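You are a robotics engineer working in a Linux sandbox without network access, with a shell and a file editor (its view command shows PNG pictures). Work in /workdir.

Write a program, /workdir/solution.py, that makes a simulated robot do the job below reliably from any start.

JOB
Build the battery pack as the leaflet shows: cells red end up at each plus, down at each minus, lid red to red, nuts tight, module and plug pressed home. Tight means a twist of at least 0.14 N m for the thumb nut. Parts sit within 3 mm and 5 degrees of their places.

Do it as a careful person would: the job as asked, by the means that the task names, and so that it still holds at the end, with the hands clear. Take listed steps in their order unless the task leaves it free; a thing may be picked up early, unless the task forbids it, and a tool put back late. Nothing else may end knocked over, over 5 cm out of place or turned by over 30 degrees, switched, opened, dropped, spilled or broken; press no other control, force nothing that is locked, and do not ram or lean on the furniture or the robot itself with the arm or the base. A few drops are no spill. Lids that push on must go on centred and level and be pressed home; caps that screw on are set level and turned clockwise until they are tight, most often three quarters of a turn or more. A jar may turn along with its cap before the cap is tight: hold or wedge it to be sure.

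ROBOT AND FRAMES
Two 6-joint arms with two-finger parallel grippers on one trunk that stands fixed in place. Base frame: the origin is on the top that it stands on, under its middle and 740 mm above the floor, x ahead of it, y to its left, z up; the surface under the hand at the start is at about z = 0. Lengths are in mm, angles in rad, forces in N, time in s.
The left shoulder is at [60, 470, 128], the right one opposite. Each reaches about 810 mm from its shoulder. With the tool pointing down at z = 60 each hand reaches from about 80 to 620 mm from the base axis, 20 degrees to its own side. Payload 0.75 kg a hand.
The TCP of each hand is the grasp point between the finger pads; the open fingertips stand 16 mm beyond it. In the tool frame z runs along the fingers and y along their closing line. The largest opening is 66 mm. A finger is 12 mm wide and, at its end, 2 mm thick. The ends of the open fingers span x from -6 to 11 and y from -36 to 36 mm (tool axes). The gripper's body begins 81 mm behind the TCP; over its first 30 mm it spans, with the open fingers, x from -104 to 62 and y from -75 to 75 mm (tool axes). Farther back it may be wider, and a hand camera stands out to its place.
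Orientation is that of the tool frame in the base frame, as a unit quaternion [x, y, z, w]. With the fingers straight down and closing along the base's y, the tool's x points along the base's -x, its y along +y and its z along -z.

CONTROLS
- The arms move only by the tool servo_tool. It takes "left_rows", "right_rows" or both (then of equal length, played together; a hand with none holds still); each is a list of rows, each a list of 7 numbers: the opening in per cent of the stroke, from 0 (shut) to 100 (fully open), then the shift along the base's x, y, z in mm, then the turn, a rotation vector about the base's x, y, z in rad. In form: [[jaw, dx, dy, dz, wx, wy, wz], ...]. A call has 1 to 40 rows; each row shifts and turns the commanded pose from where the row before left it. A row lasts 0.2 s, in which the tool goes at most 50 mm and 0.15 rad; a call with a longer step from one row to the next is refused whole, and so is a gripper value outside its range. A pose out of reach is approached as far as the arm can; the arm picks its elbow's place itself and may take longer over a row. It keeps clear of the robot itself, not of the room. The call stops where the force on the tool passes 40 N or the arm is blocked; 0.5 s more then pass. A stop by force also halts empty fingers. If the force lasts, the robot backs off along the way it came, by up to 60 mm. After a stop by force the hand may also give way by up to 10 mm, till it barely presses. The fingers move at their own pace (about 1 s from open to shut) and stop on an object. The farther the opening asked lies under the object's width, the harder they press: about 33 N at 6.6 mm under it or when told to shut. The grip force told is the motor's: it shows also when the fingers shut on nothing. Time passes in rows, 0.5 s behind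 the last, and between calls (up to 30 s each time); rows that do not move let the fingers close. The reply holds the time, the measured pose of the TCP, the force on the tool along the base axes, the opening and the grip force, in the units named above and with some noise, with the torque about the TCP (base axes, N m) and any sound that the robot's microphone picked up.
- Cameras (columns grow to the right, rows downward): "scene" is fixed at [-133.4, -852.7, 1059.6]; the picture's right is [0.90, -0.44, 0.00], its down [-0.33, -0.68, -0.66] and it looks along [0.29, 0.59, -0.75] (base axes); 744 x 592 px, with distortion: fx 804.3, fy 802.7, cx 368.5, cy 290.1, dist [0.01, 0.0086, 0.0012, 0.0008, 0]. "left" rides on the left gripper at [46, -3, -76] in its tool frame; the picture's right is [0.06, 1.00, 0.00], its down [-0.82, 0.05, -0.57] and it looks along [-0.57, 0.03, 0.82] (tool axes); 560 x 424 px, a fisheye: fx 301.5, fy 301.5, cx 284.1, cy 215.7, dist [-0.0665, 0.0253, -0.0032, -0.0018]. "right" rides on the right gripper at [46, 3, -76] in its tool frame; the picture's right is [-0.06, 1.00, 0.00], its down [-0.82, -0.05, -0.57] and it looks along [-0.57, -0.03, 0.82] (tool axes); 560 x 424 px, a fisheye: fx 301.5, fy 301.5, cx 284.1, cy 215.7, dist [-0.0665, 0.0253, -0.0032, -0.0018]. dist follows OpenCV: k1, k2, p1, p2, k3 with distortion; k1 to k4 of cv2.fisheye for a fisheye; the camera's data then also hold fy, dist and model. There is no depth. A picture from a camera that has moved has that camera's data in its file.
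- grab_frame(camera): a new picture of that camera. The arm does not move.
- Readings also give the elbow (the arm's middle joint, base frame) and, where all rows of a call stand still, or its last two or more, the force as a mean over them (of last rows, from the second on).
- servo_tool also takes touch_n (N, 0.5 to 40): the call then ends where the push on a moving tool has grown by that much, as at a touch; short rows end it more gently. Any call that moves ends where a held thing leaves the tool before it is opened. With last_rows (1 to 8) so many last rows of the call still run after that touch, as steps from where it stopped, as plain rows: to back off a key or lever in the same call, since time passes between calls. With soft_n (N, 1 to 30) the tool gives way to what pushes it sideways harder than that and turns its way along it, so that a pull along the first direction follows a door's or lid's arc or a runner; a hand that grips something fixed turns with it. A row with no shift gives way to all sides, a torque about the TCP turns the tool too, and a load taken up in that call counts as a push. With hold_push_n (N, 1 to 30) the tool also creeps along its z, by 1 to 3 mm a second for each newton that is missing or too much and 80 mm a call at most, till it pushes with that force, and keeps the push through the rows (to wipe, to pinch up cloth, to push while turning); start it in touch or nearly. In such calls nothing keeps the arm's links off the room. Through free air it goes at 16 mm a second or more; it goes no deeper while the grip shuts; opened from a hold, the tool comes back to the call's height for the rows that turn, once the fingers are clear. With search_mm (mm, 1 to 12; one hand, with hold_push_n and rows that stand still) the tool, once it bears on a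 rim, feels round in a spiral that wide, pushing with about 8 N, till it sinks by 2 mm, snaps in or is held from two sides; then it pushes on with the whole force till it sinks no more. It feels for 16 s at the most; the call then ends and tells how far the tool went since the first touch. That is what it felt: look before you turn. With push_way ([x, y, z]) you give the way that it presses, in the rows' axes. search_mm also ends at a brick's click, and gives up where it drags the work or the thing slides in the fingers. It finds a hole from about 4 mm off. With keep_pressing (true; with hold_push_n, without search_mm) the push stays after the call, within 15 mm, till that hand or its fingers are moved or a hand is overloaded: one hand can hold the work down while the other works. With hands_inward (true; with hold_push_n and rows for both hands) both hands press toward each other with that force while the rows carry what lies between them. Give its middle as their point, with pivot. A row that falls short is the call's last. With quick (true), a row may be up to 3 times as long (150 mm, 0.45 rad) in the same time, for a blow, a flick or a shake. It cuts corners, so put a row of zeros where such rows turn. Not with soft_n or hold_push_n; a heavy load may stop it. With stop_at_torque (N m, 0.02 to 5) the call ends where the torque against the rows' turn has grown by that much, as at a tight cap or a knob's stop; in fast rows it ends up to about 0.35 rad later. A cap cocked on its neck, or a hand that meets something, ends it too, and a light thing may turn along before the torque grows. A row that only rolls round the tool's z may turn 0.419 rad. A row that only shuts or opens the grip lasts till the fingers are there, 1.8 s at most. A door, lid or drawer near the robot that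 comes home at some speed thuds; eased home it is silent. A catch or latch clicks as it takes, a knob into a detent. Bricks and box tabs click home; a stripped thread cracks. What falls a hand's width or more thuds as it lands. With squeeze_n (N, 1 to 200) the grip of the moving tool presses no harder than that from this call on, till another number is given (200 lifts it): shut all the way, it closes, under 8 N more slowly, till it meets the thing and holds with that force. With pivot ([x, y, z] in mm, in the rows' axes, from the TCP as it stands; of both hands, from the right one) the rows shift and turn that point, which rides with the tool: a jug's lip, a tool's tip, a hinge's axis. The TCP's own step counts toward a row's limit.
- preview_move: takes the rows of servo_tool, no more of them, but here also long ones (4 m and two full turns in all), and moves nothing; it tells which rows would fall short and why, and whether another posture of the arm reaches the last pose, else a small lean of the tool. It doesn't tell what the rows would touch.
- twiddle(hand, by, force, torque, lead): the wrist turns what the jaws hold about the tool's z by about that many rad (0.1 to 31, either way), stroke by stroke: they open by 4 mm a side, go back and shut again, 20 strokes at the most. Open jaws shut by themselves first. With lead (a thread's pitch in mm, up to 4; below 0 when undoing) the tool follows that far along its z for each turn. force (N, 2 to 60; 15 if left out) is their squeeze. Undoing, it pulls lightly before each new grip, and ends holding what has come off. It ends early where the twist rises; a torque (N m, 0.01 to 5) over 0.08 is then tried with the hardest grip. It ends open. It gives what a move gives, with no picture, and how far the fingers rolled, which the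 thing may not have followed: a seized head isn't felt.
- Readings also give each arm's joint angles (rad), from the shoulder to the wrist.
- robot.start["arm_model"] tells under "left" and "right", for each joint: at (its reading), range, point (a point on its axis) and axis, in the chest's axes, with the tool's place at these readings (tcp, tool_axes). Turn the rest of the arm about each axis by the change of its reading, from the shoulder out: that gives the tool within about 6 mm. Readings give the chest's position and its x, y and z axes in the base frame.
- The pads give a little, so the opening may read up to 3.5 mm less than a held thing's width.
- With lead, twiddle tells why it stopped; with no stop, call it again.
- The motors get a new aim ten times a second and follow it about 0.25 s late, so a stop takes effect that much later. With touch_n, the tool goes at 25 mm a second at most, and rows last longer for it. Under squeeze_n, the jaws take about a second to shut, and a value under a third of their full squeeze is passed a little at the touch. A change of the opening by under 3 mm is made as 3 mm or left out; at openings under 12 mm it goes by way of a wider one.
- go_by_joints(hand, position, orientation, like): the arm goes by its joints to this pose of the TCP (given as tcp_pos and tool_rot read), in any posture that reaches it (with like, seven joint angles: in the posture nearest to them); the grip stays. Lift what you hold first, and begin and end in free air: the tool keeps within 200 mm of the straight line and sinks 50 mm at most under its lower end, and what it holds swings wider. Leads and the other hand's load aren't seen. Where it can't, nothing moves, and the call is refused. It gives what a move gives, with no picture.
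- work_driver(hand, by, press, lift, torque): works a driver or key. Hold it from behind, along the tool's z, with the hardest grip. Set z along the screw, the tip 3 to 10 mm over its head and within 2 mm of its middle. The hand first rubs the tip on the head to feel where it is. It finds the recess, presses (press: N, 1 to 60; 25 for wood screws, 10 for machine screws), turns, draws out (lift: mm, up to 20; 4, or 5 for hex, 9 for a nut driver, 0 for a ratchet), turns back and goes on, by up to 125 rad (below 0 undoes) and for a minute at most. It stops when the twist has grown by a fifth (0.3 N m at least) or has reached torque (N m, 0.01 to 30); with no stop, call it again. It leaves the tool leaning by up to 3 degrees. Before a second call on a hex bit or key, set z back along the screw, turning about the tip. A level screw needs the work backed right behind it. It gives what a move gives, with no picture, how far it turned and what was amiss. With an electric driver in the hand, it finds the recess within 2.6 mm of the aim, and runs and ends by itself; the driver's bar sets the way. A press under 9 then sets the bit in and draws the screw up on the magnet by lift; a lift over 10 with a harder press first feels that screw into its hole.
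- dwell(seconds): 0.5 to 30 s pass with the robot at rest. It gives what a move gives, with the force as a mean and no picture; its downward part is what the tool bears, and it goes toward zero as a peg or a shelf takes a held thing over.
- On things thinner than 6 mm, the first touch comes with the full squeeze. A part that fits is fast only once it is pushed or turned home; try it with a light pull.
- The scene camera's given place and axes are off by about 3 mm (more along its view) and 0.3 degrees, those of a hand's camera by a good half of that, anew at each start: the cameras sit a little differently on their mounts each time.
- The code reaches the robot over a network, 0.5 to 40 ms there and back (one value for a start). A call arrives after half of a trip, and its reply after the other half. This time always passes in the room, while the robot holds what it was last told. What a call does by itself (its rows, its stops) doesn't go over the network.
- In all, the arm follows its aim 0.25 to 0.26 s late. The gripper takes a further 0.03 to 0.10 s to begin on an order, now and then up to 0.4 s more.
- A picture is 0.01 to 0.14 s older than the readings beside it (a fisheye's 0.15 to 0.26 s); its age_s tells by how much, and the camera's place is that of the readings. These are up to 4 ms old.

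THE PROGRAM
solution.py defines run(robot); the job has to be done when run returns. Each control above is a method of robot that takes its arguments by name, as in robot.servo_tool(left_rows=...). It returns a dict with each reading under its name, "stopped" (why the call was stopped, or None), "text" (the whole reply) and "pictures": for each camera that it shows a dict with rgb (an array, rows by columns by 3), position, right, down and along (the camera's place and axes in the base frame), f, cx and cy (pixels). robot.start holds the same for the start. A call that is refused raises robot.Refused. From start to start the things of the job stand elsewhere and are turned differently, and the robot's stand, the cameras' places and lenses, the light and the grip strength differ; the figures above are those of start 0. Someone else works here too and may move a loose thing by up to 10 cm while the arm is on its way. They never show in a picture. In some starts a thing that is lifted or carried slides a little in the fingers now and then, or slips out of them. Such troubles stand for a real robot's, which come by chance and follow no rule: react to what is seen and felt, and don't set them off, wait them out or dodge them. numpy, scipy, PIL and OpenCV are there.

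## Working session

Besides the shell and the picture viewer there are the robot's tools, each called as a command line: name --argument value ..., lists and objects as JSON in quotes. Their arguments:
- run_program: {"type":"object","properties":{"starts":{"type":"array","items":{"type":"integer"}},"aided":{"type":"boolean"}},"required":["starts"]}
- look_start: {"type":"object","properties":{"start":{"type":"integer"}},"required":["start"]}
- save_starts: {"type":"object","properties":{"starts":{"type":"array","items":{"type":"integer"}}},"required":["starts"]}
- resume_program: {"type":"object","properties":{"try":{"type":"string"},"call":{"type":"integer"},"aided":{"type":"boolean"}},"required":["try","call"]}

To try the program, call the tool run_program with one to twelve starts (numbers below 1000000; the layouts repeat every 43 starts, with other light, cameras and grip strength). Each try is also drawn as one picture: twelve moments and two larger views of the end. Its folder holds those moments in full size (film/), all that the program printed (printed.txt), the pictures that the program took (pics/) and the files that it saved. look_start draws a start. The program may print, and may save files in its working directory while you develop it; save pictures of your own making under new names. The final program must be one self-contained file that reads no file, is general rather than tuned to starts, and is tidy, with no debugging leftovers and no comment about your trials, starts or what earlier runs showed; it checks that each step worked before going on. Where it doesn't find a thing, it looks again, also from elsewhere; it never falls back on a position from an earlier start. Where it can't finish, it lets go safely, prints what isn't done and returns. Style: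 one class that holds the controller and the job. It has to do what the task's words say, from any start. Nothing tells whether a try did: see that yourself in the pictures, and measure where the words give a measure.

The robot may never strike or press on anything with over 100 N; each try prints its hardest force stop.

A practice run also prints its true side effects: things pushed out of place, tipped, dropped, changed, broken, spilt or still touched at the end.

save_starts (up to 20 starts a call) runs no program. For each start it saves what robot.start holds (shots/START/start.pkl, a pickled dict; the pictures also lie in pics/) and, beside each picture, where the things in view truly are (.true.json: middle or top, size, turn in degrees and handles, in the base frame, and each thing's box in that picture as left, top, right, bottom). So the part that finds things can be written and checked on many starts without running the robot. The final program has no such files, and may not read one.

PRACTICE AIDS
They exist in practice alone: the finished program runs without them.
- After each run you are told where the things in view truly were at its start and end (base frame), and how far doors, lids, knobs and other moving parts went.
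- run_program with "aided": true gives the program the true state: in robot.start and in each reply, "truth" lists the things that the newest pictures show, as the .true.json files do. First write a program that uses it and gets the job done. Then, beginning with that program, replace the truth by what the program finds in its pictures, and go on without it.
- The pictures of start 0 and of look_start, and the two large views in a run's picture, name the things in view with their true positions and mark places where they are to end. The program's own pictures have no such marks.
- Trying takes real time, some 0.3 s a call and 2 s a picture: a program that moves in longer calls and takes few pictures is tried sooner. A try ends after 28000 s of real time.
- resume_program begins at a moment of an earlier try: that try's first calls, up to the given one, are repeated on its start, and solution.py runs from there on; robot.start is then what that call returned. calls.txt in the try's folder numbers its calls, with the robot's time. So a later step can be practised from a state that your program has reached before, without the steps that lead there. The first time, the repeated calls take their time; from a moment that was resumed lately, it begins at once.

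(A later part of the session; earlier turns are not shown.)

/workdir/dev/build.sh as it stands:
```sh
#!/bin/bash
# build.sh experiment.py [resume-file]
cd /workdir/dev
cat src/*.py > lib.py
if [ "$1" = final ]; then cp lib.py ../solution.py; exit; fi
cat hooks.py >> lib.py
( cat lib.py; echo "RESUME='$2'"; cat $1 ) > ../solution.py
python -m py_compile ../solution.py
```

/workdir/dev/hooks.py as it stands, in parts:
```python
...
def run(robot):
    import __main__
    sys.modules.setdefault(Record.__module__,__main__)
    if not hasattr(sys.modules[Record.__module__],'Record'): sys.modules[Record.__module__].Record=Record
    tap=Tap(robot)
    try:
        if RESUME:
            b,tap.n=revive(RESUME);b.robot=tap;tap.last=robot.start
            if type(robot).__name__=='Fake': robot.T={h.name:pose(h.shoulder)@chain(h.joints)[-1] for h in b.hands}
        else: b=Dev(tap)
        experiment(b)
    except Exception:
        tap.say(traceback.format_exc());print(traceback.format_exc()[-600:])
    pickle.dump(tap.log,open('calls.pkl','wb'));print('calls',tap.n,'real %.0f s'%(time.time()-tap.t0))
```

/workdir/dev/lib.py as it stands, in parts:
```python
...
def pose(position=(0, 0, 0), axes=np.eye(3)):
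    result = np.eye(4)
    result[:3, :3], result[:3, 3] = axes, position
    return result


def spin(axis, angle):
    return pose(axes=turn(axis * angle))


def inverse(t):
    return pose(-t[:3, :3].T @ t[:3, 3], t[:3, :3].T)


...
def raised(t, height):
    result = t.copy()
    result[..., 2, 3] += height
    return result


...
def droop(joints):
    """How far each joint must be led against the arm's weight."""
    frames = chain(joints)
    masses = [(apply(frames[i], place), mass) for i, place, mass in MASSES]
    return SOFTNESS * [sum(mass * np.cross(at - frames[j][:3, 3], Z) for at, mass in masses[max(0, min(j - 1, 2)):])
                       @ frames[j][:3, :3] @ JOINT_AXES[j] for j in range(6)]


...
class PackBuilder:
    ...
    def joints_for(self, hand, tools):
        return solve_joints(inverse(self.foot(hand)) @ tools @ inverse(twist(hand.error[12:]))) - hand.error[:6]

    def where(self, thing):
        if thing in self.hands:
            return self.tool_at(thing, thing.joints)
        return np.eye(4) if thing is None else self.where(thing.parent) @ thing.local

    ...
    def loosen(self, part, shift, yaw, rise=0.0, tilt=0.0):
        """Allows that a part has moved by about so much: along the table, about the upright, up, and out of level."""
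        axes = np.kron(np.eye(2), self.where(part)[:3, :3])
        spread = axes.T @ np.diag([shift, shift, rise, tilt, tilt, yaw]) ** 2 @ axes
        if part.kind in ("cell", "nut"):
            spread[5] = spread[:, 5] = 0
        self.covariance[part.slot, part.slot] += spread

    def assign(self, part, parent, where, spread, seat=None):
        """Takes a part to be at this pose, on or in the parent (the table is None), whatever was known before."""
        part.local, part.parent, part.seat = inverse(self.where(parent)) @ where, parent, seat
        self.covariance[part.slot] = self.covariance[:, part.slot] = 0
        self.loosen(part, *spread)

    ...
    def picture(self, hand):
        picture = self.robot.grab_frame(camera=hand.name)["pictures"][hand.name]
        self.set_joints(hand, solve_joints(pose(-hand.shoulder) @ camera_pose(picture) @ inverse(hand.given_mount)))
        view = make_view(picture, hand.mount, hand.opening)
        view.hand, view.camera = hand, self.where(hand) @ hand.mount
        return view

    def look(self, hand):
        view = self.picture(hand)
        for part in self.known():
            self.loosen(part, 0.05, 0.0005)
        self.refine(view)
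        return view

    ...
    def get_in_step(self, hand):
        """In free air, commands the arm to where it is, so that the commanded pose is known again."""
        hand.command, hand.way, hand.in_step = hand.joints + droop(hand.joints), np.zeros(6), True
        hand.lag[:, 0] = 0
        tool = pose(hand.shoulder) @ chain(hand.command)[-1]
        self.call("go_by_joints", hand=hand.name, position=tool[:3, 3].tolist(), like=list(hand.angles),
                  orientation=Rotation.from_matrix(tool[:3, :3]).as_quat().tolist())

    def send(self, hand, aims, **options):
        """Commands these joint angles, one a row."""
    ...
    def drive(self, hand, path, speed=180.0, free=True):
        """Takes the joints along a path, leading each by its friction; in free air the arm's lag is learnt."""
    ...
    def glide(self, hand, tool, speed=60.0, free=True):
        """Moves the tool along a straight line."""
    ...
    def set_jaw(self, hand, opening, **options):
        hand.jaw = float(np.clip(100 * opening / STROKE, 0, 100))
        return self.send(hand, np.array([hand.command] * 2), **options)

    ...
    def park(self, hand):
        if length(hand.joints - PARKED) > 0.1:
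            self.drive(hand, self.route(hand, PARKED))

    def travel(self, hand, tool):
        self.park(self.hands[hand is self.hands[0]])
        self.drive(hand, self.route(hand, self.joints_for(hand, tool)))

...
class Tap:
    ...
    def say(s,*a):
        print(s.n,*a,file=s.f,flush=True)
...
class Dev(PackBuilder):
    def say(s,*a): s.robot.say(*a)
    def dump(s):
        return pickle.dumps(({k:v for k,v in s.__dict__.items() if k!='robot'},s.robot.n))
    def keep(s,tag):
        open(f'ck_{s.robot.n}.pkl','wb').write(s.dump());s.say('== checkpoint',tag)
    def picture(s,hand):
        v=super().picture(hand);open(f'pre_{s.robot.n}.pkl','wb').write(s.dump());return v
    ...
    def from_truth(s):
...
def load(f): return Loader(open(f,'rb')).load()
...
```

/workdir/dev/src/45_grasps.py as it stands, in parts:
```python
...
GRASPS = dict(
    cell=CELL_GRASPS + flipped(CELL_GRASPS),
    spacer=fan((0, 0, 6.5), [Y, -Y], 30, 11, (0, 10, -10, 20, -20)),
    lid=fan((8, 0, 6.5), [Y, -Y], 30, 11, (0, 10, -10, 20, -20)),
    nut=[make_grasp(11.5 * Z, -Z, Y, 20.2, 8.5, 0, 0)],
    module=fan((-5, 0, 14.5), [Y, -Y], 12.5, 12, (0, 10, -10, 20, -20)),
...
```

View /workdir/runs/016_start4/film.png

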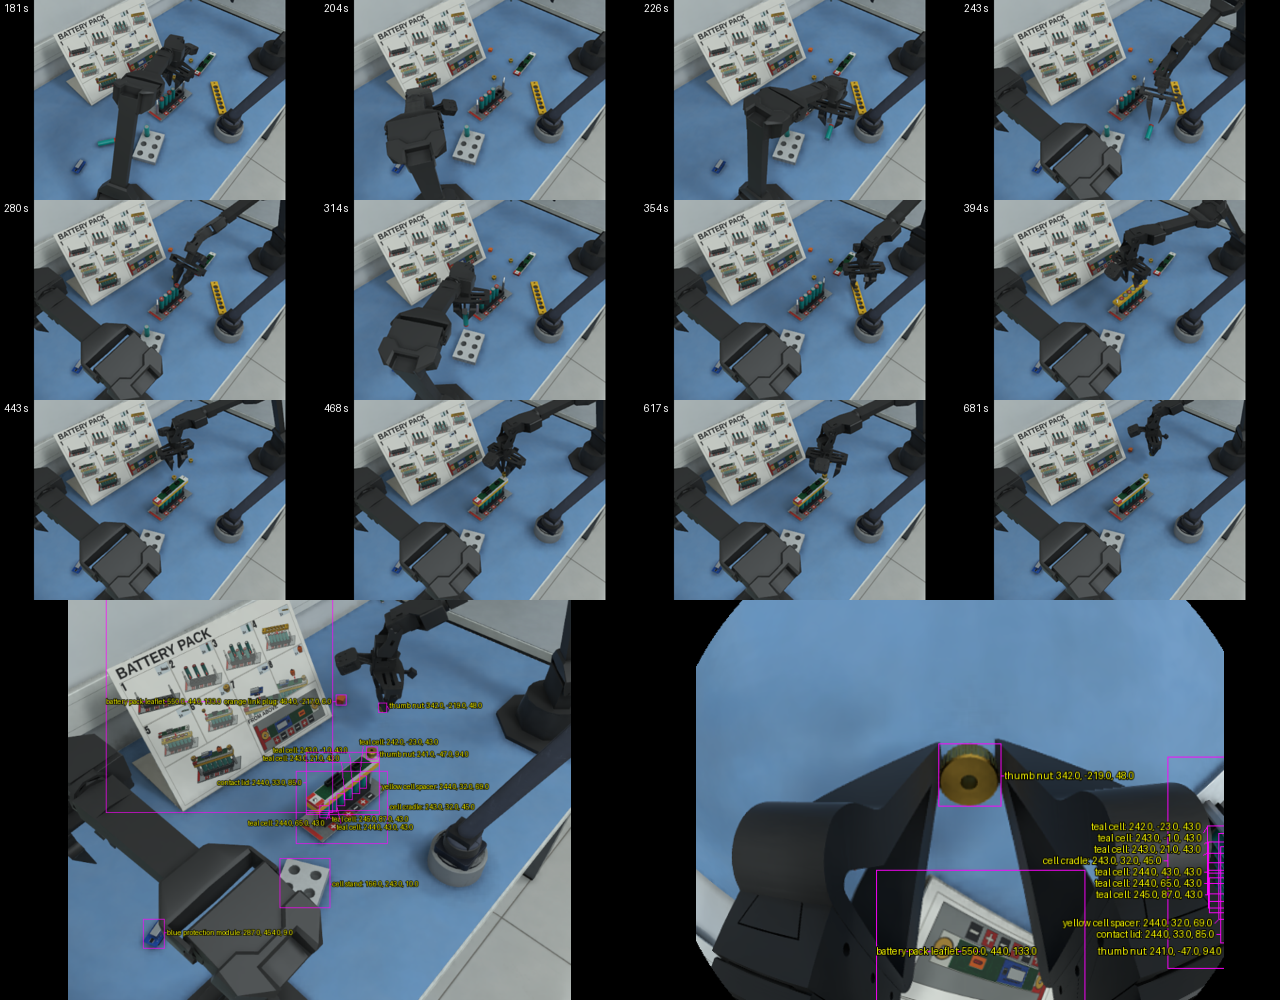

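```bash
cd /workdir/dev; cat xs.py > x8.py; cat >> x8.py <<'EOF'
def experiment(b):
    L,h=b.hands;n=b.parts[10]
    def show(tag):
        r=b.robot.last;t=[t for t in r['truth'] if 'nut' in t['name'] and t['centre'][2]>50];c=[t for t in r['truth'] if 'cradle' in t['name']]
        b.say(tag,'q6 %.2f lag %.0f'%(h.joints[5],1e3*(h.command-h.joints)[5]),'T',r['right_torque'][2],'F',r['right_force'],'w',h.opening,'z%.1f'%b.where(h)[2,3],[(x['centre'],x['yaw']) for x in t+c])
    def roll(a,step=.2):
        k=int(np.ceil(abs(a)/step));q=h.command.copy();b.send(h,np.array([q+np.r_[0,0,0,0,0,a*min(i,k)/k] for i in range(1,k+3)]))
    b.glide(h,raised(b.where(h),-1),20,False);show('start')
    tot=0
    for s in range(7):
        while h.command[5]<2.2:
            a=.3 if tot>15 else 1.2;a=min(a,2.25-h.command[5]);roll(a);tot+=a;show('%.1f'%tot)
            if abs(b.robot.last['right_torque'][2])>.35: b.keep('tight');return
        b.set_jaw(h,30);b.glide(h,raised(b.where(h),-.7),20,False);roll(-4.4,.4);b.set_jaw(h,0);show('regrip')
EOF
./build.sh x8.py /workdir/runs/016_start4/ck_243.pkl
```

```text
(no output)
```

resume_program --try "016_start4" --call 243 --aided true

```text
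start 4: the program ran to its end; ended at 614 s after 91 calls; force stops 0; side effects: none; picture: runs/017_start4/film.png
truly, at the start (base frame, mm): cell cradle middle [246.0, 34.0, 45.0], turned -90.0 degrees; teal cell middle [184.0, 251.0, 38.0], turned -65.0 degrees; teal cell middle [131.0, 268.0, 38.0], turned -15.0 degrees; teal cell middle [164.0, 200.0, 38.0], turned 35.0 degrees; teal cell middle [148.0, 234.0, 38.0], turned 85.0 degrees; teal cell middle [289.0, 329.0, 9.0], turned 11.0 degrees; teal cell middle [200.0, 217.0, 38.0], turned -175.0 degrees; yellow cell spacer middle [119.0, -115.0, 6.0], turned -44.0 degrees; contact lid middle [282.0, -250.0, 10.0], turned -81.0 degrees; thumb nut middle [324.0, -80.0, 8.0], turned 117.0 degrees; thumb nut middle [340.0, -219.0, 8.0], turned -103.0 degrees; blue protection module middle [287.0, 454.0, 9.0], turned 109.0 degrees; orange link plug middle [464.0, -217.0, 6.0], turned -162.0 degrees; battery pack leaflet middle [550.0, 44.0, 133.0], turned -94.0 degrees; cell stand middle [166.0, 243.0, 10.0], turned -65.0 degrees
truly, at the end (base frame, mm): cell cradle middle [261.0, 48.0, 45.0], turned -84.0 degrees; teal cell middle [255.0, 102.0, 43.0], turned 130.0 degrees; teal cell middle [257.0, 80.0, 43.0], turned -29.0 degrees; teal cell middle [260.0, 59.0, 43.0], turned 87.0 degrees; teal cell middle [262.0, 37.0, 43.0], turned 61.0 degrees; teal cell middle [264.0, 15.0, 43.0], turned -72.0 degrees; teal cell middle [267.0, -7.0, 43.0], turned 152.0 degrees; yellow cell spacer middle [260.0, 47.0, 69.0], turned 96.0 degrees; contact lid middle [261.0, 48.0, 85.0], turned -84.0 degrees; thumb nut middle [269.0, -31.0, 97.0], turned -140.0 degrees; thumb nut middle [340.0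, -219.0, 8.0], turned -103.0 degrees; blue protection module middle [287.0, 454.0, 9.0], turned 109.0 degrees; orange link plug middle [464.0, -217.0, 6.0], turned -162.0 degrees; battery pack leaflet middle [550.0, 44.0, 133.0], turned -94.0 degrees; cell stand middle [166.0, 243.0, 10.0], turned -65.0 degrees
calls 334 real 99 s
```

```bash
cd /workdir; cat $(ls -d runs/* | tail -1)/log.txt | cut -c1-220 | grep -v " fit " | sed 's/\.0\([],)]\)/\1/g'
```

```text
244 start q6 -0.45 lag -8 T 0.0 F [-0.1, 1.4, 6] w 19.0 z110.0 [([247, -45, 98], -135), ([246, 34, 45], -90)]
245 1.2 q6 0.74 lag -1 T 0.06 F [-1.6, 0.3, 2.6] w 19.0 z109.1 [([247, -45, 97], 157), ([246, 34, 45], -90)]
246 2.4 q6 1.93 lag 6 T 0.04 F [-1.1, 0.1, 2.3] w 19.0 z108.8 [([247, -45, 97], 89), ([246, 34, 45], -90)]
247 2.7 q6 2.24 lag 7 T 0.04 F [-2.3, 1.6, 1.9] w 19.0 z108.8 [([247, -45, 97], 71), ([246, 34, 45], -90)]
251 regrip q6 -2.14 lag -6 T -0.04 F [1, 3.9, 2.7] w 19.3 z104.5 [([247, -45, 97], 73), ([246, 34, 45], -90)]
252 3.9 q6 -0.96 lag 6 T 0.02 F [0.3, 1.4, 0.7] w 19.3 z104.1 [([247, -45, 97], 6), ([246, 34, 45], -90)]
253 5.1 q6 0.25 lag -4 T 0.02 F [-2.3, 0.9, 0.3] w 19.0 z104.1 [([247, -45, 97], -62), ([246, 34, 45], -90)]
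254 6.3 q6 1.45 lag 2 T 0.06 F [-1.3, 2.3, 1.4] w 19.0 z104.0 [([247, -45, 97], -128), ([246, 34, 45], -90)]
255 7.1 q6 2.24 lag 5 T 0.06 F [0.8, 3.9, 0.7] w 19.0 z103.8 [([247, -46, 97], -173), ([247, 33, 45], -90)]
259 regrip q6 -2.15 lag -3 T -0.05 F [2.6, 0.2, 1.2] w 0.0 z101.3 [([238, -46, 99], -161), ([242, 33, 48], -90)]
260 8.3 q6 -0.95 lag 5 T 0.14 F [3.4, -6.4, 4.5] w 0.0 z99.9 [([244, -46, 97], -151), ([245, 33, 45], -91)]
261 9.5 q6 0.25 lag 3 T 0.08 F [3.3, -4, 1.7] w 0.0 z99.9 [([244, -46, 97], -99), ([245, 33, 45], -91)]
262 10.7 q6 1.45 lag -2 T 0.05 F [3, -2.3, 2.4] w 0.0 z99.9 [([244, -46, 97], -22), ([245, 33, 45], -91)]
263 11.5 q6 2.24 lag 9 T 0.16 F [3.2, -7.5, 3.9] w 0.0 z99.6 [([243, -45, 97], 2), ([245, 34, 45], -91)]
267 regrip q6 -2.14 lag -7 T -0.04 F [2.4, 0.7, 2.6] w 0.0 z99.9 [([237, -45, 99], -123), ([242, 34, 47], -91)]
268 12.7 q6 -0.96 lag 12 T 0.16 F [1.9, -4.6, 6] w 0.0 z98.0 [([243, -45, 97], -112), ([245, 34, 45], -91)]
269 13.9 q6 0.25 lag -1 T 0.04 F [1.9, -4.2, 2] w 0.0 z97.7 [([243, -45, 97], -60), ([245, 34, 45], -91)]
270 15.1 q6 1.45 lag -5 T 0.05 F [-0.2, -9.3, 3.5] w 0.0 z98.2 [([244, -38, 97], -12), ([246, 41, 45], -91)]
271 15.4 q6 1.75 lag -4 T 0.01 F [-0.4, -7.2, 1.3] w 0.0 z97.3 [([244, -38, 97], 5), ([246, 41, 45], -91)]
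272 15.7 q6 2.05 lag 2 T 0.07 F [0.3, -4.7, 1.7] w 0.0 z97.4 [([244, -38, 97], 7), ([246, 41, 45], -91)]
273 15.9 q6 2.25 lag 1 T 0.12 F [0, -10, 3.1] w 0.0 z97.4 [([244, -38, 97], 12), ([246, 41, 45], -91)]
277 regrip q6 -2.15 lag -4 T -0.13 F [3, 1.2, 2.4] w 0.0 z95.9 [([234, -38, 100], -84), ([241, 41, 48], -92)]
278 16.2 q6 -1.85 lag -1 T -0.01 F [3.7, -0.8, 3.4] w 0.0 z95.7 [([237, -38, 99], -84), ([243, 41, 47], -92)]
279 16.5 q6 -1.56 lag 7 T 0.02 F [4.1, -1.3, 2.5] w 0.0 z94.6 [([241, -38, 98], -84), ([245, 41, 46], -92)]
280 16.8 q6 -1.25 lag 4 T 0.05 F [2.6, -0.6, 4.1] w 0.0 z93.8 [([243, -38, 97], -84), ([246, 41, 45], -92)]
281 17.1 q6 -0.95 lag -2 T 0.1 F [1.6, -2.2, 4.9] w 0.0 z93.7 [([243, -38, 97], -83), ([246, 41, 45], -92)]
282 17.4 q6 -0.66 lag 6 T 0.14 F [-1, -6.8, 6.5] w 0.0 z93.1 [([243, -38, 97], -77), ([246, 41, 45], -92)]
283 17.7 q6 -0.36 lag 6 T 0.23 F [-1, -11, 7.2] w 0.0 z93.5 [([244, -38, 97], -73), ([246, 41, 45], -92)]
284 18.0 q6 -0.06 lag 6 T 0.21 F [-2.9, -8.7, 7.1] w 0.0 z94.3 [([248, -35, 97], -81), ([249, 44, 46], -91)]
285 18.3 q6 0.24 lag 7 T 0.18 F [-4.2, -11.5, 6.6] w 0.0 z96.1 [([253, -35, 99], -90), ([251, 44, 47], -91)]
286 18.6 q6 0.55 lag 0 T 0.07 F [-5.2, -9.8, 7.5] w 0.0 z97.4 [([257, -35, 100], -107), ([253, 44, 48], -91)]
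287 18.9 q6 0.85 lag -4 T 0.06 F [-4.6, -6.4, 5.2] w 0.0 z97.4 [([260, -35, 100], -116), ([254, 44, 49], -91)]
288 19.2 q6 1.15 lag -3 T 0.07 F [-3.5, -2.6, 3.7] w 0.0 z97.0 [([262, -35, 100], -116), ([256, 44, 50], -91)]
289 19.5 q6 1.45 lag 2 T 0.08 F [-4.2, -4.1, 2.1] w 0.0 z95.7 [([263, -35, 101], -112), ([256, 44, 50], -91)]
290 19.8 q6 1.75 lag -3 T 0.0 F [-4.6, -5.4, 1.4] w 0.0 z93.8 [([254, -35, 99], -97), ([252, 44, 47], -91)]
291 20.1 q6 2.05 lag 1 T 0.09 F [-3.9, -3.2, 1.9] w 0.0 z93.4 [([255, -35, 99], -86), ([252, 44, 48], -91)]
292 20.3 q6 2.25 lag 1 T 0.08 F [-5, -3.9, 0.8] w 0.0 z93.9 [([258, -35, 100], -86), ([253, 44, 48], -91)]
296 regrip q6 -2.15 lag -4 T -0.02 F [-0.3, 0.2, 1] w 0.0 z97.8 [([269, -31, 97], -59), ([261, 47, 45], -84)]
297 20.6 q6 -1.85 lag 4 T 0.02 F [-0.2, 0.3, 0.8] w 0.0 z96.6 [([269, -31, 97], -59), ([261, 47, 45], -84)]
298 20.9 q6 -1.55 lag 4 T -0.01 F [0.9, 0.2, 1.1] w 0.0 z96.0 [([269, -31, 97], -59), ([261, 47, 45], -84)]
299 21.2 q6 -1.26 lag 6 T 0.01 F [0.2, 0.5, 0.8] w 0.0 z95.3 [([269, -31, 97], -59), ([261, 47, 45], -84)]
300 21.5 q6 -0.96 lag 13 T 0.03 F [1.8, 1.9, 1.2] w 0.0 z94.5 [([269, -31, 97], -59), ([261, 47, 45], -84)]
301 21.8 q6 -0.65 lag -0 T 0.03 F [1.2, -0.5, 0.5] w 0.0 z94.2 [([269, -31, 97], -59), ([261, 47, 45], -84)]
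302 22.1 q6 -0.35 lag -0 T 0.02 F [0.4, 0.8, 0.9] w 0.0 z93.3 [([269, -31, 97], -59), ([261, 47, 45], -84)]
303 22.4 q6 -0.05 lag -1 T 0.04 F [0.2, -0.3, -0.1] w 0.0 z93.2 [([269, -31, 97], -59), ([261, 47, 45], -84)]
304 22.7 q6 0.25 lag -3 T 0.05 F [0.4, 1.6, 0.9] w 0.0 z93.3 [([269, -31, 97], -59), ([261, 47, 45], -84)]
305 23.0 q6 0.55 lag 0 T 0.02 F [0.6, -0.2, 0.3] w 0.0 z93.2 [([269, -31, 97], -59), ([261, 47, 45], -84)]
306 23.3 q6 0.85 lag -1 T -0.01 F [-0.8, -2.7, -0.9] w 0.0 z93.2 [([269, -31, 97], -59), ([261, 47, 45], -84)]
307 23.6 q6 1.15 lag -4 T 0.01 F [-0.9, -1.7, -0.5] w 0.0 z93.3 [([269, -31, 97], -59), ([261, 47, 45], -84)]
308 23.9 q6 1.45 lag 4 T 0.05 F [-2.4, -4.5, -1.3] w 0.0 z93.4 [([269, -31, 97], -59), ([261, 47, 45], -84)]
309 24.2 q6 1.75 lag 3 T 0.06 F [-1.3, -2.9, -1] w 0.0 z93.8 [([269, -31, 97], -59), ([261, 47, 45], -84)]
310 24.5 q6 2.05 lag -5 T 0.03 F [-0.4, -2.7, -0.4] w 0.0 z93.7 [([269, -31, 97], -59), ([261, 47, 45], -84)]
311 24.7 q6 2.25 lag -2 T 0.03 F [-1.6, -1.1, -0.2] w 0.0 z93.7 [([269, -31, 97], -59), ([261, 47, 45], -84)]
315 regrip q6 -2.14 lag -6 T -0.02 F [-0.4, -1.2, -0.2] w 0.0 z92.8 [([269, -31, 97], -84), ([261, 47, 45], -84)]
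316 25.0 q6 -1.85 lag -1 T 0.04 F [0.2, -0.1, 0.7] w 0.0 z92.1 [([269, -31, 97], -84), ([261, 47, 45], -84)]
317 25.3 q6 -1.56 lag 6 T 0.02 F [-0.5, -0.4, 0.9] w 0.0 z91.6 [([269, -31, 97], -84), ([261, 47, 45], -84)]
318 25.6 q6 -1.26 lag 11 T 0.03 F [-0.2, 0.1, 0.1] w 0.0 z91.4 [([269, -31, 97], -84), ([261, 47, 45], -84)]
319 25.9 q6 -0.96 lag 6 T 0.01 F [0.3, 0.4, 0.4] w 0.0 z90.5 [([269, -31, 97], -84), ([261, 47, 45], -84)]
320 26.2 q6 -0.65 lag 0 T 0.03 F [-0.8, -0.3, 0] w 0.0 z90.3 [([269, -31, 97], -84), ([261, 47, 45], -84)]
321 26.5 q6 -0.35 lag -2 T 0.01 F [0.1, 1.4, 0.3] w 0.0 z88.6 [([269, -31, 97], -84), ([261, 47, 45], -84)]
322 26.8 q6 -0.05 lag 0 T 0.05 F [-0.1, -1.8, -0.2] w 0.0 z88.7 [([269, -31, 97], -84), ([261, 47, 45], -84)]
323 27.1 q6 0.26 lag -5 T 0.03 F [-2, -3.9, -0.7] w 0.0 z89.1 [([269, -31, 97], -84), ([261, 47, 45], -84)]
324 27.4 q6 0.55 lag -4 T 0.03 F [-0.4, -2.1, -1.3] w 0.0 z89.2 [([269, -31, 97], -84), ([261, 47, 45], -84)]
325 27.7 q6 0.85 lag 2 T 0.05 F [0, -1.3, 0.7] w 0.0 z89.9 [([269, -31, 97], -84), ([261, 47, 45], -84)]
326 28.0 q6 1.14 lag 5 T 0.05 F [-2.3, -3.8, -0.9] w 0.0 z90.6 [([269, -31, 97], -84), ([261, 47, 45], -84)]
327 28.3 q6 1.45 lag 4 T 0.05 F [-0.7, -0.8, 0.1] w 0.0 z90.7 [([269, -31, 97], -84), ([261, 47, 45], -84)]
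328 28.6 q6 1.75 lag 2 T 0.02 F [-0.9, -1.6, 0.9] w 0.0 z90.8 [([269, -31, 97], -84), ([261, 47, 45], -84)]
329 28.9 q6 2.05 lag 2 T 0.03 F [-0.8, -3.1, 0] w 0.0 z90.7 [([269, -31, 97], -84), ([261, 47, 45], -84)]
330 29.1 q6 2.24 lag 5 T 0.05 F [-0.8, -0.9, 0.1] w 0.0 z90.8 [([269, -31, 97], -84), ([261, 47, 45], -84)]
334 regrip q6 -2.15 lag -4 T -0.01 F [-1.8, -2.4, 0.1] w 0.0 z87.8 [([269, -31, 97], -140), ([261, 48, 45], -84)]
```

```bash
cd /workdir/dev; python - <<'EOF'
from lib import *
L=load('../runs/017_start4/calls.pkl')
for n,name,k,r in L[:18]:
    rows=np.array(k['right_rows']);print(n,r['clock'],len(rows),rows[:,1:].sum(0),r['right_tcp_pos'],r['right_grip_width'],r['right_force'],r['right_joint angles'])
EOF
```

```text
244 472.6 5 [-0.37 -0.71  2.68 -0.    0.    0.  ] [246.0, -50.5, 110.1] 19.0 [-0.1, 1.4, 6.0] [1.127, 0.393, 0.0, 1.422, 0.063, 1.339, -0.454]
245 474.7 8 [ 0.    0.    0.   -0.06  0.03 -1.2 ] [245.1, -49.9, 110.0] 19.0 [-1.6, 0.3, 2.6] [1.129, 0.393, 0.0, 1.422, 0.063, 1.335, 0.737]
246 476.9 8 [ 0.    0.    0.   -0.06  0.03 -1.2 ] [245.3, -48.6, 109.8] 19.0 [-1.1, 0.1, 2.3] [1.129, 0.394, 0.0, 1.422, 0.063, 1.33, 1.93]
247 478.2 4 [ 0.    0.    0.   -0.02  0.01 -0.31] [245.5, -48.4, 109.8] 19.0 [-2.3, 1.6, 1.9] [1.129, 0.396, 0.0, 1.419, 0.063, 1.333, 2.243]
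248 479.3 2 [0. 0. 0. 0. 0. 0.] [247.4, -51.4, 108.1] 30.0 [-0.4, -0.4, 1.2] [1.124, 0.4, 0.0, 1.419, 0.063, 1.342, 2.244]
249 480.8 5 [-0.05 -0.07 -1.75 -0.01  0.    0.  ] [247.4, -52.5, 106.3] 30.0 [-0.8, -2.1, 0.4] [1.124, 0.403, 0.0, 1.419, 0.061, 1.346, 2.246]
250 483.9 13 [ 0.    0.   -0.    0.25 -0.07  4.39] [247.6, -51.8, 105.7] 30.0 [0.4, -0.2, 0.4] [1.122, 0.405, 0.0, 1.419, 0.063, 1.344, -2.143]
251 485.2 2 [0. 0. 0. 0. 0. 0.] [246.8, -49.5, 105.6] 19.3 [1.0, 3.9, 2.7] [1.124, 0.405, 0.0, 1.421, 0.066, 1.333, -2.143]
252 487.4 8 [ 0.    0.    0.   -0.07  0.02 -1.2 ] [246.3, -50.1, 105.2] 19.3 [0.3, 1.4, 0.7] [1.126, 0.403, 0.0, 1.422, 0.066, 1.333, -0.958]
253 489.5 8 [ 0.    0.   -0.   -0.07  0.02 -1.2 ] [245.5, -50.4, 105.1] 19.0 [-2.3, 0.9, 0.3] [1.129, 0.405, 0.0, 1.422, 0.063, 1.335, 0.253]
254 491.6 8 [ 0.    0.    0.   -0.07  0.02 -1.2 ] [244.7, -49.2, 105.0] 19.0 [-1.3, 2.3, 1.4] [1.131, 0.405, 0.0, 1.422, 0.063, 1.333, 1.445]
255 493.5 7 [ 0.    0.    0.   -0.04  0.01 -0.8 ] [245.2, -49.0, 104.9] 19.0 [0.8, 3.9, 0.7] [1.129, 0.407, 0.0, 1.421, 0.061, 1.333, 2.244]
256 494.6 2 [0. 0. 0. 0. 0. 0.] [246.0, -50.9, 104.9] 30.0 [-0.1, 0.3, 0.9] [1.127, 0.407, 0.0, 1.421, 0.059, 1.34, 2.25]
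257 496.1 5 [-0.02 -0.06 -3.18 -0.01  0.   -0.  ] [246.4, -52.3, 103.3] 30.0 [-1.1, -1.7, 0.9] [1.127, 0.41, 0.0, 1.421, 0.058, 1.346, 2.25]
258 499.2 13 [ 0.    0.   -0.    0.26 -0.04  4.39] [257.6, -55.9, 102.4] 30.2 [1.5, -3.1, 2.0] [1.105, 0.414, 0.0, 1.417, 0.051, 1.342, -2.145]
259 500.5 2 [0. 0. 0. 0. 0. 0.] [256.9, -54.2, 102.4] 0.0 [2.6, 0.2, 1.2] [1.105, 0.414, 0.0, 1.417, 0.058, 1.339, -2.147]
260 502.7 8 [ 0.    0.    0.   -0.07  0.01 -1.2 ] [262.8, -61.9, 100.8] 0.0 [3.4, -6.4, 4.5] [1.091, 0.414, 0.0, 1.422, 0.042, 1.349, -0.955]
261 504.8 8 [ 0.    0.   -0.   -0.07  0.01 -1.2 ] [261.4, -59.5, 100.8] 0.0 [3.3, -4.0, 1.7] [1.096, 0.414, 0.0, 1.422, 0.044, 1.344, 0.246]
```

```bash
cd /workdir/dev; sed -i 's/make_grasp(11.5 \* Z, -Z, Y, 20.2, 8.5, 0, 0)/make_grasp(11.5 * Z, -Z, Y, 20.2, 10.5, 0, 0)/' src/45_grasps.py; cat xs.py > x8.py; cat >> x8.py <<'EOF'
def experiment(b):
    L,h=b.hands;n=b.parts[10];g=GRASPS['nut'][0]
    def show(tag):
        r=b.robot.last;t=[t for t in r['truth'] if 'nut' in t['name'] and t['centre'][2]>50];c=[t for t in r['truth'] if 'cradle' in t['name']]
        b.say(tag,'lag %.0f'%(1e3*(h.command-h.joints)[5]),'T',r['right_torque'][2],'F',r['right_force'],'w',h.opening,(b.where(h)@inverse(g.tool))[:3,3]-b.where(n)[:3,3] if n.parent is not h else '',[(x['centre'],x['yaw']) for x in t+c],r['stopped'] or '')
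    def roll(a,step=.3,push=0,**o):
        k=int(np.ceil(abs(a)/step));q=b.joints_for(h,raised(b.where(n)@g.tool,-push)) if n.parent is not h else h.joints.copy();q[5]=h.joints[5];q=q+droop(q)+h.lag[:,0]
        b.send(h,np.array([q+np.r_[0,0,0,0,0,a*min(i,k)/k] for i in range(1,k+3)]),**o)
    def at(q6):
        q=b.joints_for(h,b.where(n)@g.tool);q[5]=q6;return q
    roll(2.6-h.joints[5]);tot=3.05;show('first')
    b.assign(n,b.cradle,b.where(b.cradle)@pose((79.1,0,89.2)),(.1,0,.5,0));h.held=None
    for s in range(7):
        b.set_jaw(h,32);b.drive(h,[at(-2.5)],400);b.loosen(b.cradle,1,.01);b.look(h);b.drive(h,[at(-2.5)],30);show('aim');b.set_jaw(h,0)
        if tot<22: roll(5);tot+=5;n.local[2,3]-=.64;show('%.1f'%tot);continue
        b.keep('near')
        while h.command[5]<2.4:
            a=1 if tot<25.5 else .25;roll(a,.15,8);tot+=a;show('%.2f'%tot)
            if abs(b.robot.last['right_torque'][2])>.4: b.keep('tight');return
EOF
./build.sh x8.py /workdir/runs/016_start4/ck_243.pkl
```

```text
(no output)
```

resume_program --try "016_start4" --call 243 --aided true

```text
start 4: the program ran to its end; ended at 471 s after 1 calls; force stops 0; side effects: pack nut is still touched; picture: runs/018_start4/film.png
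truly, at the start (base frame, mm): cell cradle middle [246.0, 34.0, 45.0], turned -90.0 degrees; teal cell middle [184.0, 251.0, 38.0], turned -65.0 degrees; teal cell middle [131.0, 268.0, 38.0], turned -15.0 degrees; teal cell middle [164.0, 200.0, 38.0], turned 35.0 degrees; teal cell middle [148.0, 234.0, 38.0], turned 85.0 degrees; teal cell middle [289.0, 329.0, 9.0], turned 11.0 degrees; teal cell middle [200.0, 217.0, 38.0], turned -175.0 degrees; yellow cell spacer middle [119.0, -115.0, 6.0], turned -44.0 degrees; contact lid middle [282.0, -250.0, 10.0], turned -81.0 degrees; thumb nut middle [324.0, -80.0, 8.0], turned 117.0 degrees; thumb nut middle [340.0, -219.0, 8.0], turned -103.0 degrees; blue protection module middle [287.0, 454.0, 9.0], turned 109.0 degrees; orange link plug middle [464.0, -217.0, 6.0], turned -162.0 degrees; battery pack leaflet middle [550.0, 44.0, 133.0], turned -94.0 degrees; cell stand middle [166.0, 243.0, 10.0], turned -65.0 degrees
truly, at the end (base frame, mm): cell cradle middle [246.0, 34.0, 45.0], turned -90.0 degrees; teal cell middle [246.0, 89.0, 43.0], turned 127.0 degrees; teal cell middle [246.0, 67.0, 43.0], turned -39.0 degrees; teal cell middle [247.0, 44.0, 43.0], turned 85.0 degrees; teal cell middle [247.0, 23.0, 43.0], turned 52.0 degrees; teal cell middle [247.0, 1.0, 43.0], turned -78.0 degrees; teal cell middle [247.0, -21.0, 43.0], turned 146.0 degrees; yellow cell spacer middle [247.0, 34.0, 69.0], turned 90.0 degrees; contact lid middle [247.0, 34.0, 85.0], turned -90.0 degrees; thumb nut middle [247.0, -45.0, 98.0], turned -135.0 degrees; blue protection module middle [287.0, 454.0, 9.0], turned 109.0 degrees; orange link plug middle [464.0, -217.0, 6.0], turned -162.0 degrees; battery pack leaflet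 middle [550.0, 44.0, 133.0], turned -94.0 degrees; cell stand middle [166.0, 243.0, 10.0], turned -65.0 degrees
^^^^^^^^^^^^^^^^^^^^^^^^^^^^^^^^^^^^^^^^^
  File "solution.py", line 829, in send
    reply = self.call("servo_tool", **{hand.name + "_rows": rows.tolist()}, **options)
  File "solution.py", line 799, in call
    reply = getattr(self.robot, control)(**arguments)
  File "solution.py", line 1053, in f
    r=getattr(s.r,name)(**k); s.n+=1; s.last=r
           ~~~~~~~~~~~~^^
Refused: row 1 steps farther than a row can; nothing moved

calls 243 real 0 s
```

```bash
cd /workdir; cat $(ls -d runs/* | tail -1)/log.txt | cut -c1-220 | grep -v " fit " | sed 's/\.0\([],)]\)/\1/g' | head -48
```

```text
243 Traceback (most recent call last):
  File "solution.py", line 1111, in run
    experiment(b)
    ~~~~~~~~~~^^^
  File "solution.py", line 1156, in experiment
    roll(2.6-h.joints[5]);tot=3.05;show('first')
    ~~~~^^^^^^^^^^^^^^^^^
  File "solution.py", line 1153, in roll
    b.send(h,np.array([q+np.r_[0,0,0,0,0,a*min(i,k)/k] for i in range(1,k+3)]),**o)
    ~~~~~~^^^^^^^^^^^^^^^^^^^^^^^^^^^^^^^^^^^^^^^^^^^^^^^^^^^^^^^^^^^^^^^^^^^^^^^^^
  File "solution.py", line 829, in send
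    reply = self.call("servo_tool", **{hand.name + "_rows": rows.tolist()}, **options)
  File "solution.py", line 799, in call
    reply = getattr(self.robot, control)(**arguments)
  File "solution.py", line 1053, in f
    r=getattr(s.r,name)(**k); s.n+=1; s.last=r
           ~~~~~~~~~~~~^^
Refused: row 1 steps farther than a row can; nothing moved
```

```bash
cd /workdir/dev; sed -i 's/for i in range(1,k+3)/for i in range(0,k+3)/' x8.py; sed -i 's/print(traceback.format_exc()\[-600:\])/print(traceback.format_exc()[-150:])/' hooks.py; ./build.sh x8.py /workdir/runs/016_start4/ck_243.pkl
```

```text
(no output)
```

resume_program --try "016_start4" --call 243 --aided true

```text
start 4: the program ran to its end; ended at 661 s after 93 calls; force stops 0; side effects: pack nut is still touched; picture: runs/019_start4/film.png
truly, at the start (base frame, mm): cell cradle middle [246.0, 34.0, 45.0], turned -90.0 degrees; teal cell middle [184.0, 251.0, 38.0], turned -65.0 degrees; teal cell middle [131.0, 268.0, 38.0], turned -15.0 degrees; teal cell middle [164.0, 200.0, 38.0], turned 35.0 degrees; teal cell middle [148.0, 234.0, 38.0], turned 85.0 degrees; teal cell middle [289.0, 329.0, 9.0], turned 11.0 degrees; teal cell middle [200.0, 217.0, 38.0], turned -175.0 degrees; yellow cell spacer middle [119.0, -115.0, 6.0], turned -44.0 degrees; contact lid middle [282.0, -250.0, 10.0], turned -81.0 degrees; thumb nut middle [324.0, -80.0, 8.0], turned 117.0 degrees; thumb nut middle [340.0, -219.0, 8.0], turned -103.0 degrees; blue protection module middle [287.0, 454.0, 9.0], turned 109.0 degrees; orange link plug middle [464.0, -217.0, 6.0], turned -162.0 degrees; battery pack leaflet middle [550.0, 44.0, 133.0], turned -94.0 degrees; cell stand middle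 [166.0, 243.0, 10.0], turned -65.0 degrees
truly, at the end (base frame, mm): cell cradle middle [249.0, 33.0, 45.0], turned -88.0 degrees; teal cell middle [248.0, 88.0, 43.0], turned 129.0 degrees; teal cell middle [248.0, 66.0, 43.0], turned -37.0 degrees; teal cell middle [249.0, 43.0, 43.0], turned 87.0 degrees; teal cell middle [250.0, 22.0, 43.0], turned 54.0 degrees; teal cell middle [251.0, 0.0, 42.0], turned -76.0 degrees; teal cell middle [251.0, -22.0, 42.0], turned 147.0 degrees; yellow cell spacer middle [250.0, 33.0, 69.0], turned 92.0 degrees; contact lid middle [250.0, 33.0, 85.0], turned -88.0 degrees; thumb nut middle [252.0, -46.0, 93.0], turned -157.0 degrees; blue protection module middle [287.0, 454.0, 9.0], turned 109.0 degrees; orange link plug middle [464.0, -217.0, 6.0], turned -162.0 degrees; battery pack leaflet middle [550.0, 44.0, 133.0], turned -94.0 degrees; cell stand middle [166.0, 243.0, 10.0], turned -65.0 degrees
calls 336 real 198 s
```

```bash
cd /workdir; cat $(ls -d runs/* | tail -1)/log.txt | cut -c1-220 | grep -v " fit " | sed 's/\.0\([],)]\)/\1/g' | head -48
```

```text
244 first lag 4 T 0.05 F [-1.4, -1, -5.8] w 19.0  [([246, -47, 97], 50), ([246, 32, 45], -90)] 
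248 aim lag -3 T -0.01 F [1.2, 3.4, 0] w 31.9 [-1.11 -0.02 -1.59] [([246, -47, 97], 50), ([246, 32, 45], -90)] 
250 8.1 lag -0 T 0.06 F [-0.9, -1.5, -0.4] w 19.0 [-1.08 -0.36 -1.86] [([247, -48, 97], 122), ([246, 31, 45], -90)] 
254 aim lag -1 T 0.05 F [-0.6, -1.6, -1.6] w 32.2 [-0.26  1.43  1.87] [([247, -48, 97], 122), ([246, 31, 45], -90)] 
256 13.1 lag 0 T 0.04 F [0.7, 0.1, -0.5] w 19.0 [-0.05  2.34  1.33] [([249, -48, 96], -160), ([248, 31, 45], -89)] 
260 aim lag -1 T 0.02 F [-2.3, -4.2, -0.3] w 31.9 [-1.34 -0.77 -0.54] [([249, -48, 96], -160), ([248, 31, 45], -89)] 
262 18.1 lag -1 T 0.04 F [-0.2, -0.9, -5] w 19.3 [-0.61  0.16 -1.04] [([250, -48, 95], -88), ([248, 31, 45], -89)] 
266 aim lag 1 T 0.08 F [0.7, 2.1, -0.4] w 32.2 [-2.44  0.02 -0.17] [([250, -48, 95], -88), ([248, 31, 45], -89)] 
268 23.1 lag -4 T 0.04 F [-1.5, -3.1, -0.5] w 19.3 [-1.19 -0.38  0.6 ] [([251, -48, 95], -13), ([249, 31, 45], -88)] 
272 aim lag -13 T -0.02 F [0.6, 0.1, -0.8] w 32.5 [-0.75 -1.32 -0.14] [([251, -48, 95], -13), ([249, 31, 45], -88)] 
273 == checkpoint near
274 24.05 lag 0 T 0.08 F [-3.7, -9.7, 6.2] w 19.0 [-0.61 -1.61 -0.04] [([251, -48, 95], -70), ([249, 31, 45], -88)] 
275 25.05 lag -3 T 0.06 F [-2.5, -5.4, 10.1] w 19.0 [-1.59 -1.62 -0.07] [([251, -48, 94], -128), ([249, 31, 45], -88)] 
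276 26.05 lag -1 T 0.07 F [-2.7, -7.1, 9.3] w 19.0 [-2.18 -1.23 -0.36] [([251, -48, 94], 175), ([249, 31, 45], -88)] 
277 26.30 lag -4 T 0.05 F [-2.4, -5.2, 9] w 19.0 [-2.27 -0.96 -0.35] [([251, -48, 94], 160), ([249, 31, 45], -88)] 
278 26.55 lag -6 T 0.1 F [-3.9, -8.2, 6.4] w 19.0 [-2.28 -0.79 -0.45] [([251, -48, 94], 146), ([249, 31, 45], -88)] 
279 26.80 lag -8 T 0.04 F [-2.4, -5.9, 7.6] w 19.0 [-2.13 -0.55 -0.33] [([251, -48, 94], 132), ([249, 31, 45], -88)] 
280 27.05 lag -7 T 0.03 F [-2.1, -4.6, 9.8] w 19.0 [-2.   -0.32 -0.31] [([251, -48, 94], 118), ([249, 31, 45], -88)] 
281 27.30 lag -2 T 0.09 F [-3.3, -6.4, 6.8] w 19.0 [-1.93 -0.2  -0.33] [([251, -48, 94], 103), ([249, 31, 45], -88)] 
282 27.55 lag -5 T 0.07 F [-3.5, -6.4, 4.1] w 19.0 [-1.84 -0.02 -0.43] [([251, -48, 94], 89), ([249, 31, 45], -88)] 
283 27.80 lag -3 T 0.06 F [-2.8, -5.4, 8] w 19.0 [-1.81 -0.   -0.61] [([251, -48, 94], 75), ([249, 31, 45], -88)] 
284 28.05 lag -7 T 0.06 F [-2.3, -3.9, 6.3] w 19.0 [-1.66  0.09 -0.74] [([251, -48, 94], 61), ([249, 31, 45], -88)] 
288 aim lag -9 T 0.05 F [2.5, 3.8, -0.2] w 31.9 [-0.29  1.74  1.19] [([251, -48, 94], 61), ([249, 31, 45], -88)] 
289 == checkpoint near
290 28.30 lag 1 T 0.07 F [0.7, -2, 7.3] w 18.5 [2.53 0.05 0.14] [([251, -47, 94], 48), ([249, 31, 45], -88)] 
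291 28.55 lag -2 T 0.11 F [-2.2, -3.9, 8.2] w 18.5 [ 2.9  -0.79  0.08] [([251, -47, 94], 34), ([249, 31, 45], -88)] 
292 28.80 lag 3 T 0.11 F [-0.5, -4.3, 10.1] w 18.5 [ 2.73 -2.07 -0.02] [([251, -47, 94], 21), ([249, 31, 45], -88)] 
293 29.05 lag 7 T 0.14 F [-0.2, -5.6, 10.2] w 18.5 [ 2.56 -3.   -0.01] [([251, -47, 94], 8), ([249, 32, 45], -88)] 
294 29.30 lag -8 T 0.09 F [-3.8, -8.9, 7.8] w 18.5 [ 1.81 -3.88  0.1 ] [([251, -47, 94], -6), ([249, 32, 45], -88)] 
295 29.55 lag -2 T 0.12 F [-3.3, -10.2, 8.9] w 18.5 [ 1.2  -4.7  -0.21] [([251, -47, 94], -20), ([249, 32, 45], -88)] 
296 29.80 lag -5 T 0.06 F [-4.2, -10.2, 9.1] w 18.5 [ 0.36 -5.14  0.12] [([252, -47, 94], -34), ([249, 32, 46], -88)] 
297 30.05 lag -3 T 0.11 F [-3.7, -9.4, 10.8] w 18.5 [-0.23 -5.3   0.07] [([252, -47, 94], -48), ([249, 32, 46], -88)] 
298 30.30 lag -3 T 0.07 F [-5.9, -11.7, 8] w 18.5 [-1.2  -4.96  0.19] [([252, -47, 94], -61), ([249, 32, 46], -88)] 
299 30.55 lag -10 T 0.04 F [-5.9, -11.5, 7.8] w 18.5 [-1.98 -4.88  0.  ] [([253, -47, 94], -75), ([250, 32, 46], -88)] 
300 30.80 lag -10 T 0.01 F [-5, -11.4, 9] w 18.5 [-3.12 -4.07 -0.01] [([253, -47, 94], -90), ([250, 32, 46], -88)] 
301 31.05 lag -5 T 0.08 F [-6.3, -10.1, 7.4] w 18.5 [-3.78 -3.03  0.01] [([253, -47, 94], -103), ([250, 32, 46], -88)] 
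302 31.30 lag -3 T 0.01 F [-4.5, -10.7, 6.9] w 18.5 [-4.6  -2.12 -0.2 ] [([253, -47, 94], -117), ([250, 32, 46], -88)] 
303 31.55 lag -10 T 0.01 F [-4.5, -7.2, 9.8] w 18.5 [-4.62 -0.61 -0.2 ] [([253, -47, 94], -131), ([250, 32, 46], -88)] 
304 31.80 lag -8 T 0.06 F [-4.2, -6.2, 5.7] w 18.5 [-5.81  0.42 -0.79] [([252, -47, 94], -145), ([249, 32, 45], -88)] 
305 32.05 lag -11 T 0.03 F [-4.6, -5.9, 6.1] w 18.5 [-5.92  1.5  -0.79] [([252, -47, 94], -160), ([249, 32, 45], -88)] 
306 32.30 lag -6 T 0.07 F [-3.1, -3.1, 4.8] w 18.5 [-5.1   2.82 -0.97] [([252, -47, 94], -174), ([249, 32, 45], -88)] 
307 32.55 lag -8 T 0.09 F [-2.8, -1.2, 3.5] w 18.5 [-4.65  3.73 -0.74] [([252, -47, 93], 172), ([249, 32, 45], -88)] 
308 32.80 lag -3 T 0.07 F [-1, -0.2, 1.5] w 18.5 [-3.67  4.6  -0.95] [([252, -47, 93], 158), ([249, 32, 45], -88)] 
309 33.05 lag -5 T 0.06 F [-1.7, 0.4, 3] w 18.5 [-2.59  4.93 -1.26] [([252, -47, 93], 144), ([249, 32, 45], -88)] 
310 33.30 lag -6 T 0.04 F [0.2, 1.6, 3.2] w 18.5 [-1.58  5.25 -1.05] [([252, -47, 93], 130), ([249, 32, 45], -88)] 
314 aim lag -14 T 0.03 F [1, 0.2, 0.2] w 31.4 [-1.12 -0.77  0.09] [([252, -47, 93], 130), ([249, 32, 45], -88)] 
315 == checkpoint near
316 33.55 lag -0 T 0.1 F [-1.6, -5.4, 12.1] w 19.0 [-1.16 -0.67 -0.13] [([252, -47, 93], 117), ([249, 32, 45], -88)] 
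```

```bash
cd /workdir; cat $(ls -d runs/* | tail -1)/log.txt | cut -c1-220 | grep -v " fit " | sed 's/\.0\([],)]\)/\1/g' | tail -n +49 | awk 'NR%2==1 || NR>12'
```

```text
317 33.80 lag -2 T 0.09 F [-3.7, -6.8, 11.2] w 19.0 [-1.23 -0.77  0.04] [([252, -47, 93], 103), ([249, 32, 45], -88)] 
319 34.30 lag -3 T 0.1 F [-2.7, -5.2, 11.3] w 19.0 [-1.2  -1.07 -0.07] [([252, -47, 93], 76), ([249, 32, 45], -88)] 
321 34.80 lag -8 T 0.09 F [-4.3, -8.1, 12] w 19.0 [-1.34 -1.21 -0.48] [([252, -47, 93], 49), ([249, 32, 45], -88)] 
323 35.30 lag -5 T 0.07 F [-4.4, -9, 10] w 19.0 [-1.61 -1.26 -0.59] [([252, -47, 93], 21), ([249, 32, 45], -88)] 
325 35.80 lag -9 T 0.08 F [-4.1, -5.7, 11.8] w 19.0 [-1.69 -1.   -0.79] [([252, -46, 93], -6), ([249, 33, 45], -88)] 
327 36.30 lag -5 T 0.1 F [-3, -6.3, 10.2] w 19.0 [-1.93 -0.37 -0.86] [([252, -46, 93], -33), ([249, 33, 45], -88)] 
329 36.80 lag -10 T 0.06 F [-2.7, -5.7, 9.5] w 19.0 [-1.99 -0.01 -0.94] [([252, -46, 93], -61), ([249, 33, 45], -88)] 
330 37.05 lag -12 T 0.09 F [-4.3, -8.1, 8.7] w 19.0 [-1.89  0.   -0.93] [([252, -46, 93], -75), ([249, 33, 45], -88)] 
331 37.30 lag -7 T 0.04 F [-4.2, -6.8, 9] w 19.0 [-1.89  0.11 -1.03] [([252, -46, 93], -89), ([249, 33, 45], -88)] 
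332 37.55 lag -9 T 0.08 F [-5, -7.1, 8.4] w 19.0 [-1.91 -0.11 -1.14] [([252, -46, 93], -103), ([249, 33, 45], -88)] 
333 37.80 lag -7 T 0.08 F [-1.6, -4, 7.8] w 19.0 [-1.82 -0.03 -1.24] [([252, -46, 93], -116), ([249, 33, 45], -88)] 
334 38.05 lag -13 T 0.1 F [-3.2, -4.4, 7.2] w 19.0 [-1.78  0.13 -1.22] [([252, -46, 93], -130), ([249, 33, 45], -88)] 
335 38.30 lag -11 T 0.12 F [-3, -6.9, 6.8] w 19.0 [-1.72  0.14 -1.24] [([252, -46, 93], -144), ([249, 33, 45], -88)] 
336 38.55 lag -8 T 0.15 F [-2.4, -4.8, 7.8] w 19.0 [-1.62  0.36 -1.34] [([252, -46, 93], -157), ([249, 33, 45], -88)] 
```

```bash
cd /workdir/dev; cat plot.py | head -20; cat > x9.py <<'EOF'
def experiment(b):
    b.from_truth();L,R=b.hands;D=[]
    for h in b.hands: b.get_in_step(h)
    for h in b.hands: b.park(h)
    h=R;b.travel(h,pose((250,-60,160))@spin(Z,1.5)@pose(axes=np.diag([-1.,1,-1])));q=h.joints+droop(h.joints)
    def go(u,n=2):
        c=h.command.copy();b.send(h,np.array([c+(q+u*1e-3-c)*min(i+1,n)/n for i in range(n+1)]));j=h.joints.copy();PackBuilder.picture(b,h);D.append((u,(h.joints-q)*1e3,(j-q)*1e3))
    for u in [*range(0,24,2),*range(24,-24,-2),*range(-24,12,2)]: go(u*np.ones(6))
    for u in [30,50,70,90,70,50,30,10,-10,-30,-10,10,30]: go(u*np.ones(6),6)
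    pickle.dump(D,open('id.pkl','wb'))
EOF
./build.sh x9.py
```

```text
import cv2,numpy as np
def plot(panels,out='/workdir/dev/m1.png',W=620,H=260,cols=3):
    rows=(len(panels)+cols-1)//cols
    M=np.full((rows*H,cols*W,3),255,np.uint8)
    C=[(200,0,0),(0,0,220),(0,150,0),(0,0,0),(200,0,200),(0,160,200),(120,120,120)]
    for k,(title,series) in enumerate(panels):
        ox,oy=k%cols*W,k//cols*H
        xs=np.concatenate([np.ravel(s[0]) for s in series]);ys=np.concatenate([np.ravel(s[1]) for s in series])
        x0,x1,y0,y1=xs.min(),xs.max()+1e-9,ys.min(),ys.max()+1e-9
        f=lambda x,y:np.c_[ox+55+(np.array(x)-x0)/(x1-x0)*(W-65),oy+H-20-(np.array(y)-y0)/(y1-y0)*(H-40)].astype(np.int32)
        for v in np.linspace(y0,y1,5):
            p=f([x0,x1],[v,v]);cv2.line(M,tuple(p[0]),tuple(p[1]),(220,220,220));cv2.putText(M,'%.3g'%v,(ox+2,p[0][1]+4),0,.4,(0,0,0))
        for v in np.linspace(x0,x1,5):
            p=f([v,v],[y0,y1]);cv2.line(M,tuple(p[0]),tuple(p[1]),(220,220,220));cv2.putText(M,'%.3g'%v,(p[0][0]-15,oy+H-5),0,.4,(0,0,0))
        for i,s in enumerate(series):
            p=f(s[0],s[1])
            if len(s)>2:
                for q in p: cv2.circle(M,tuple(q),2,C[i%7],-1)
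            else: cv2.polylines(M,[p],False,C[i%7],1,cv2.LINE_AA)
        cv2.putText(M,title,(ox+60,oy+14),0,.5,(0,0,0))
```

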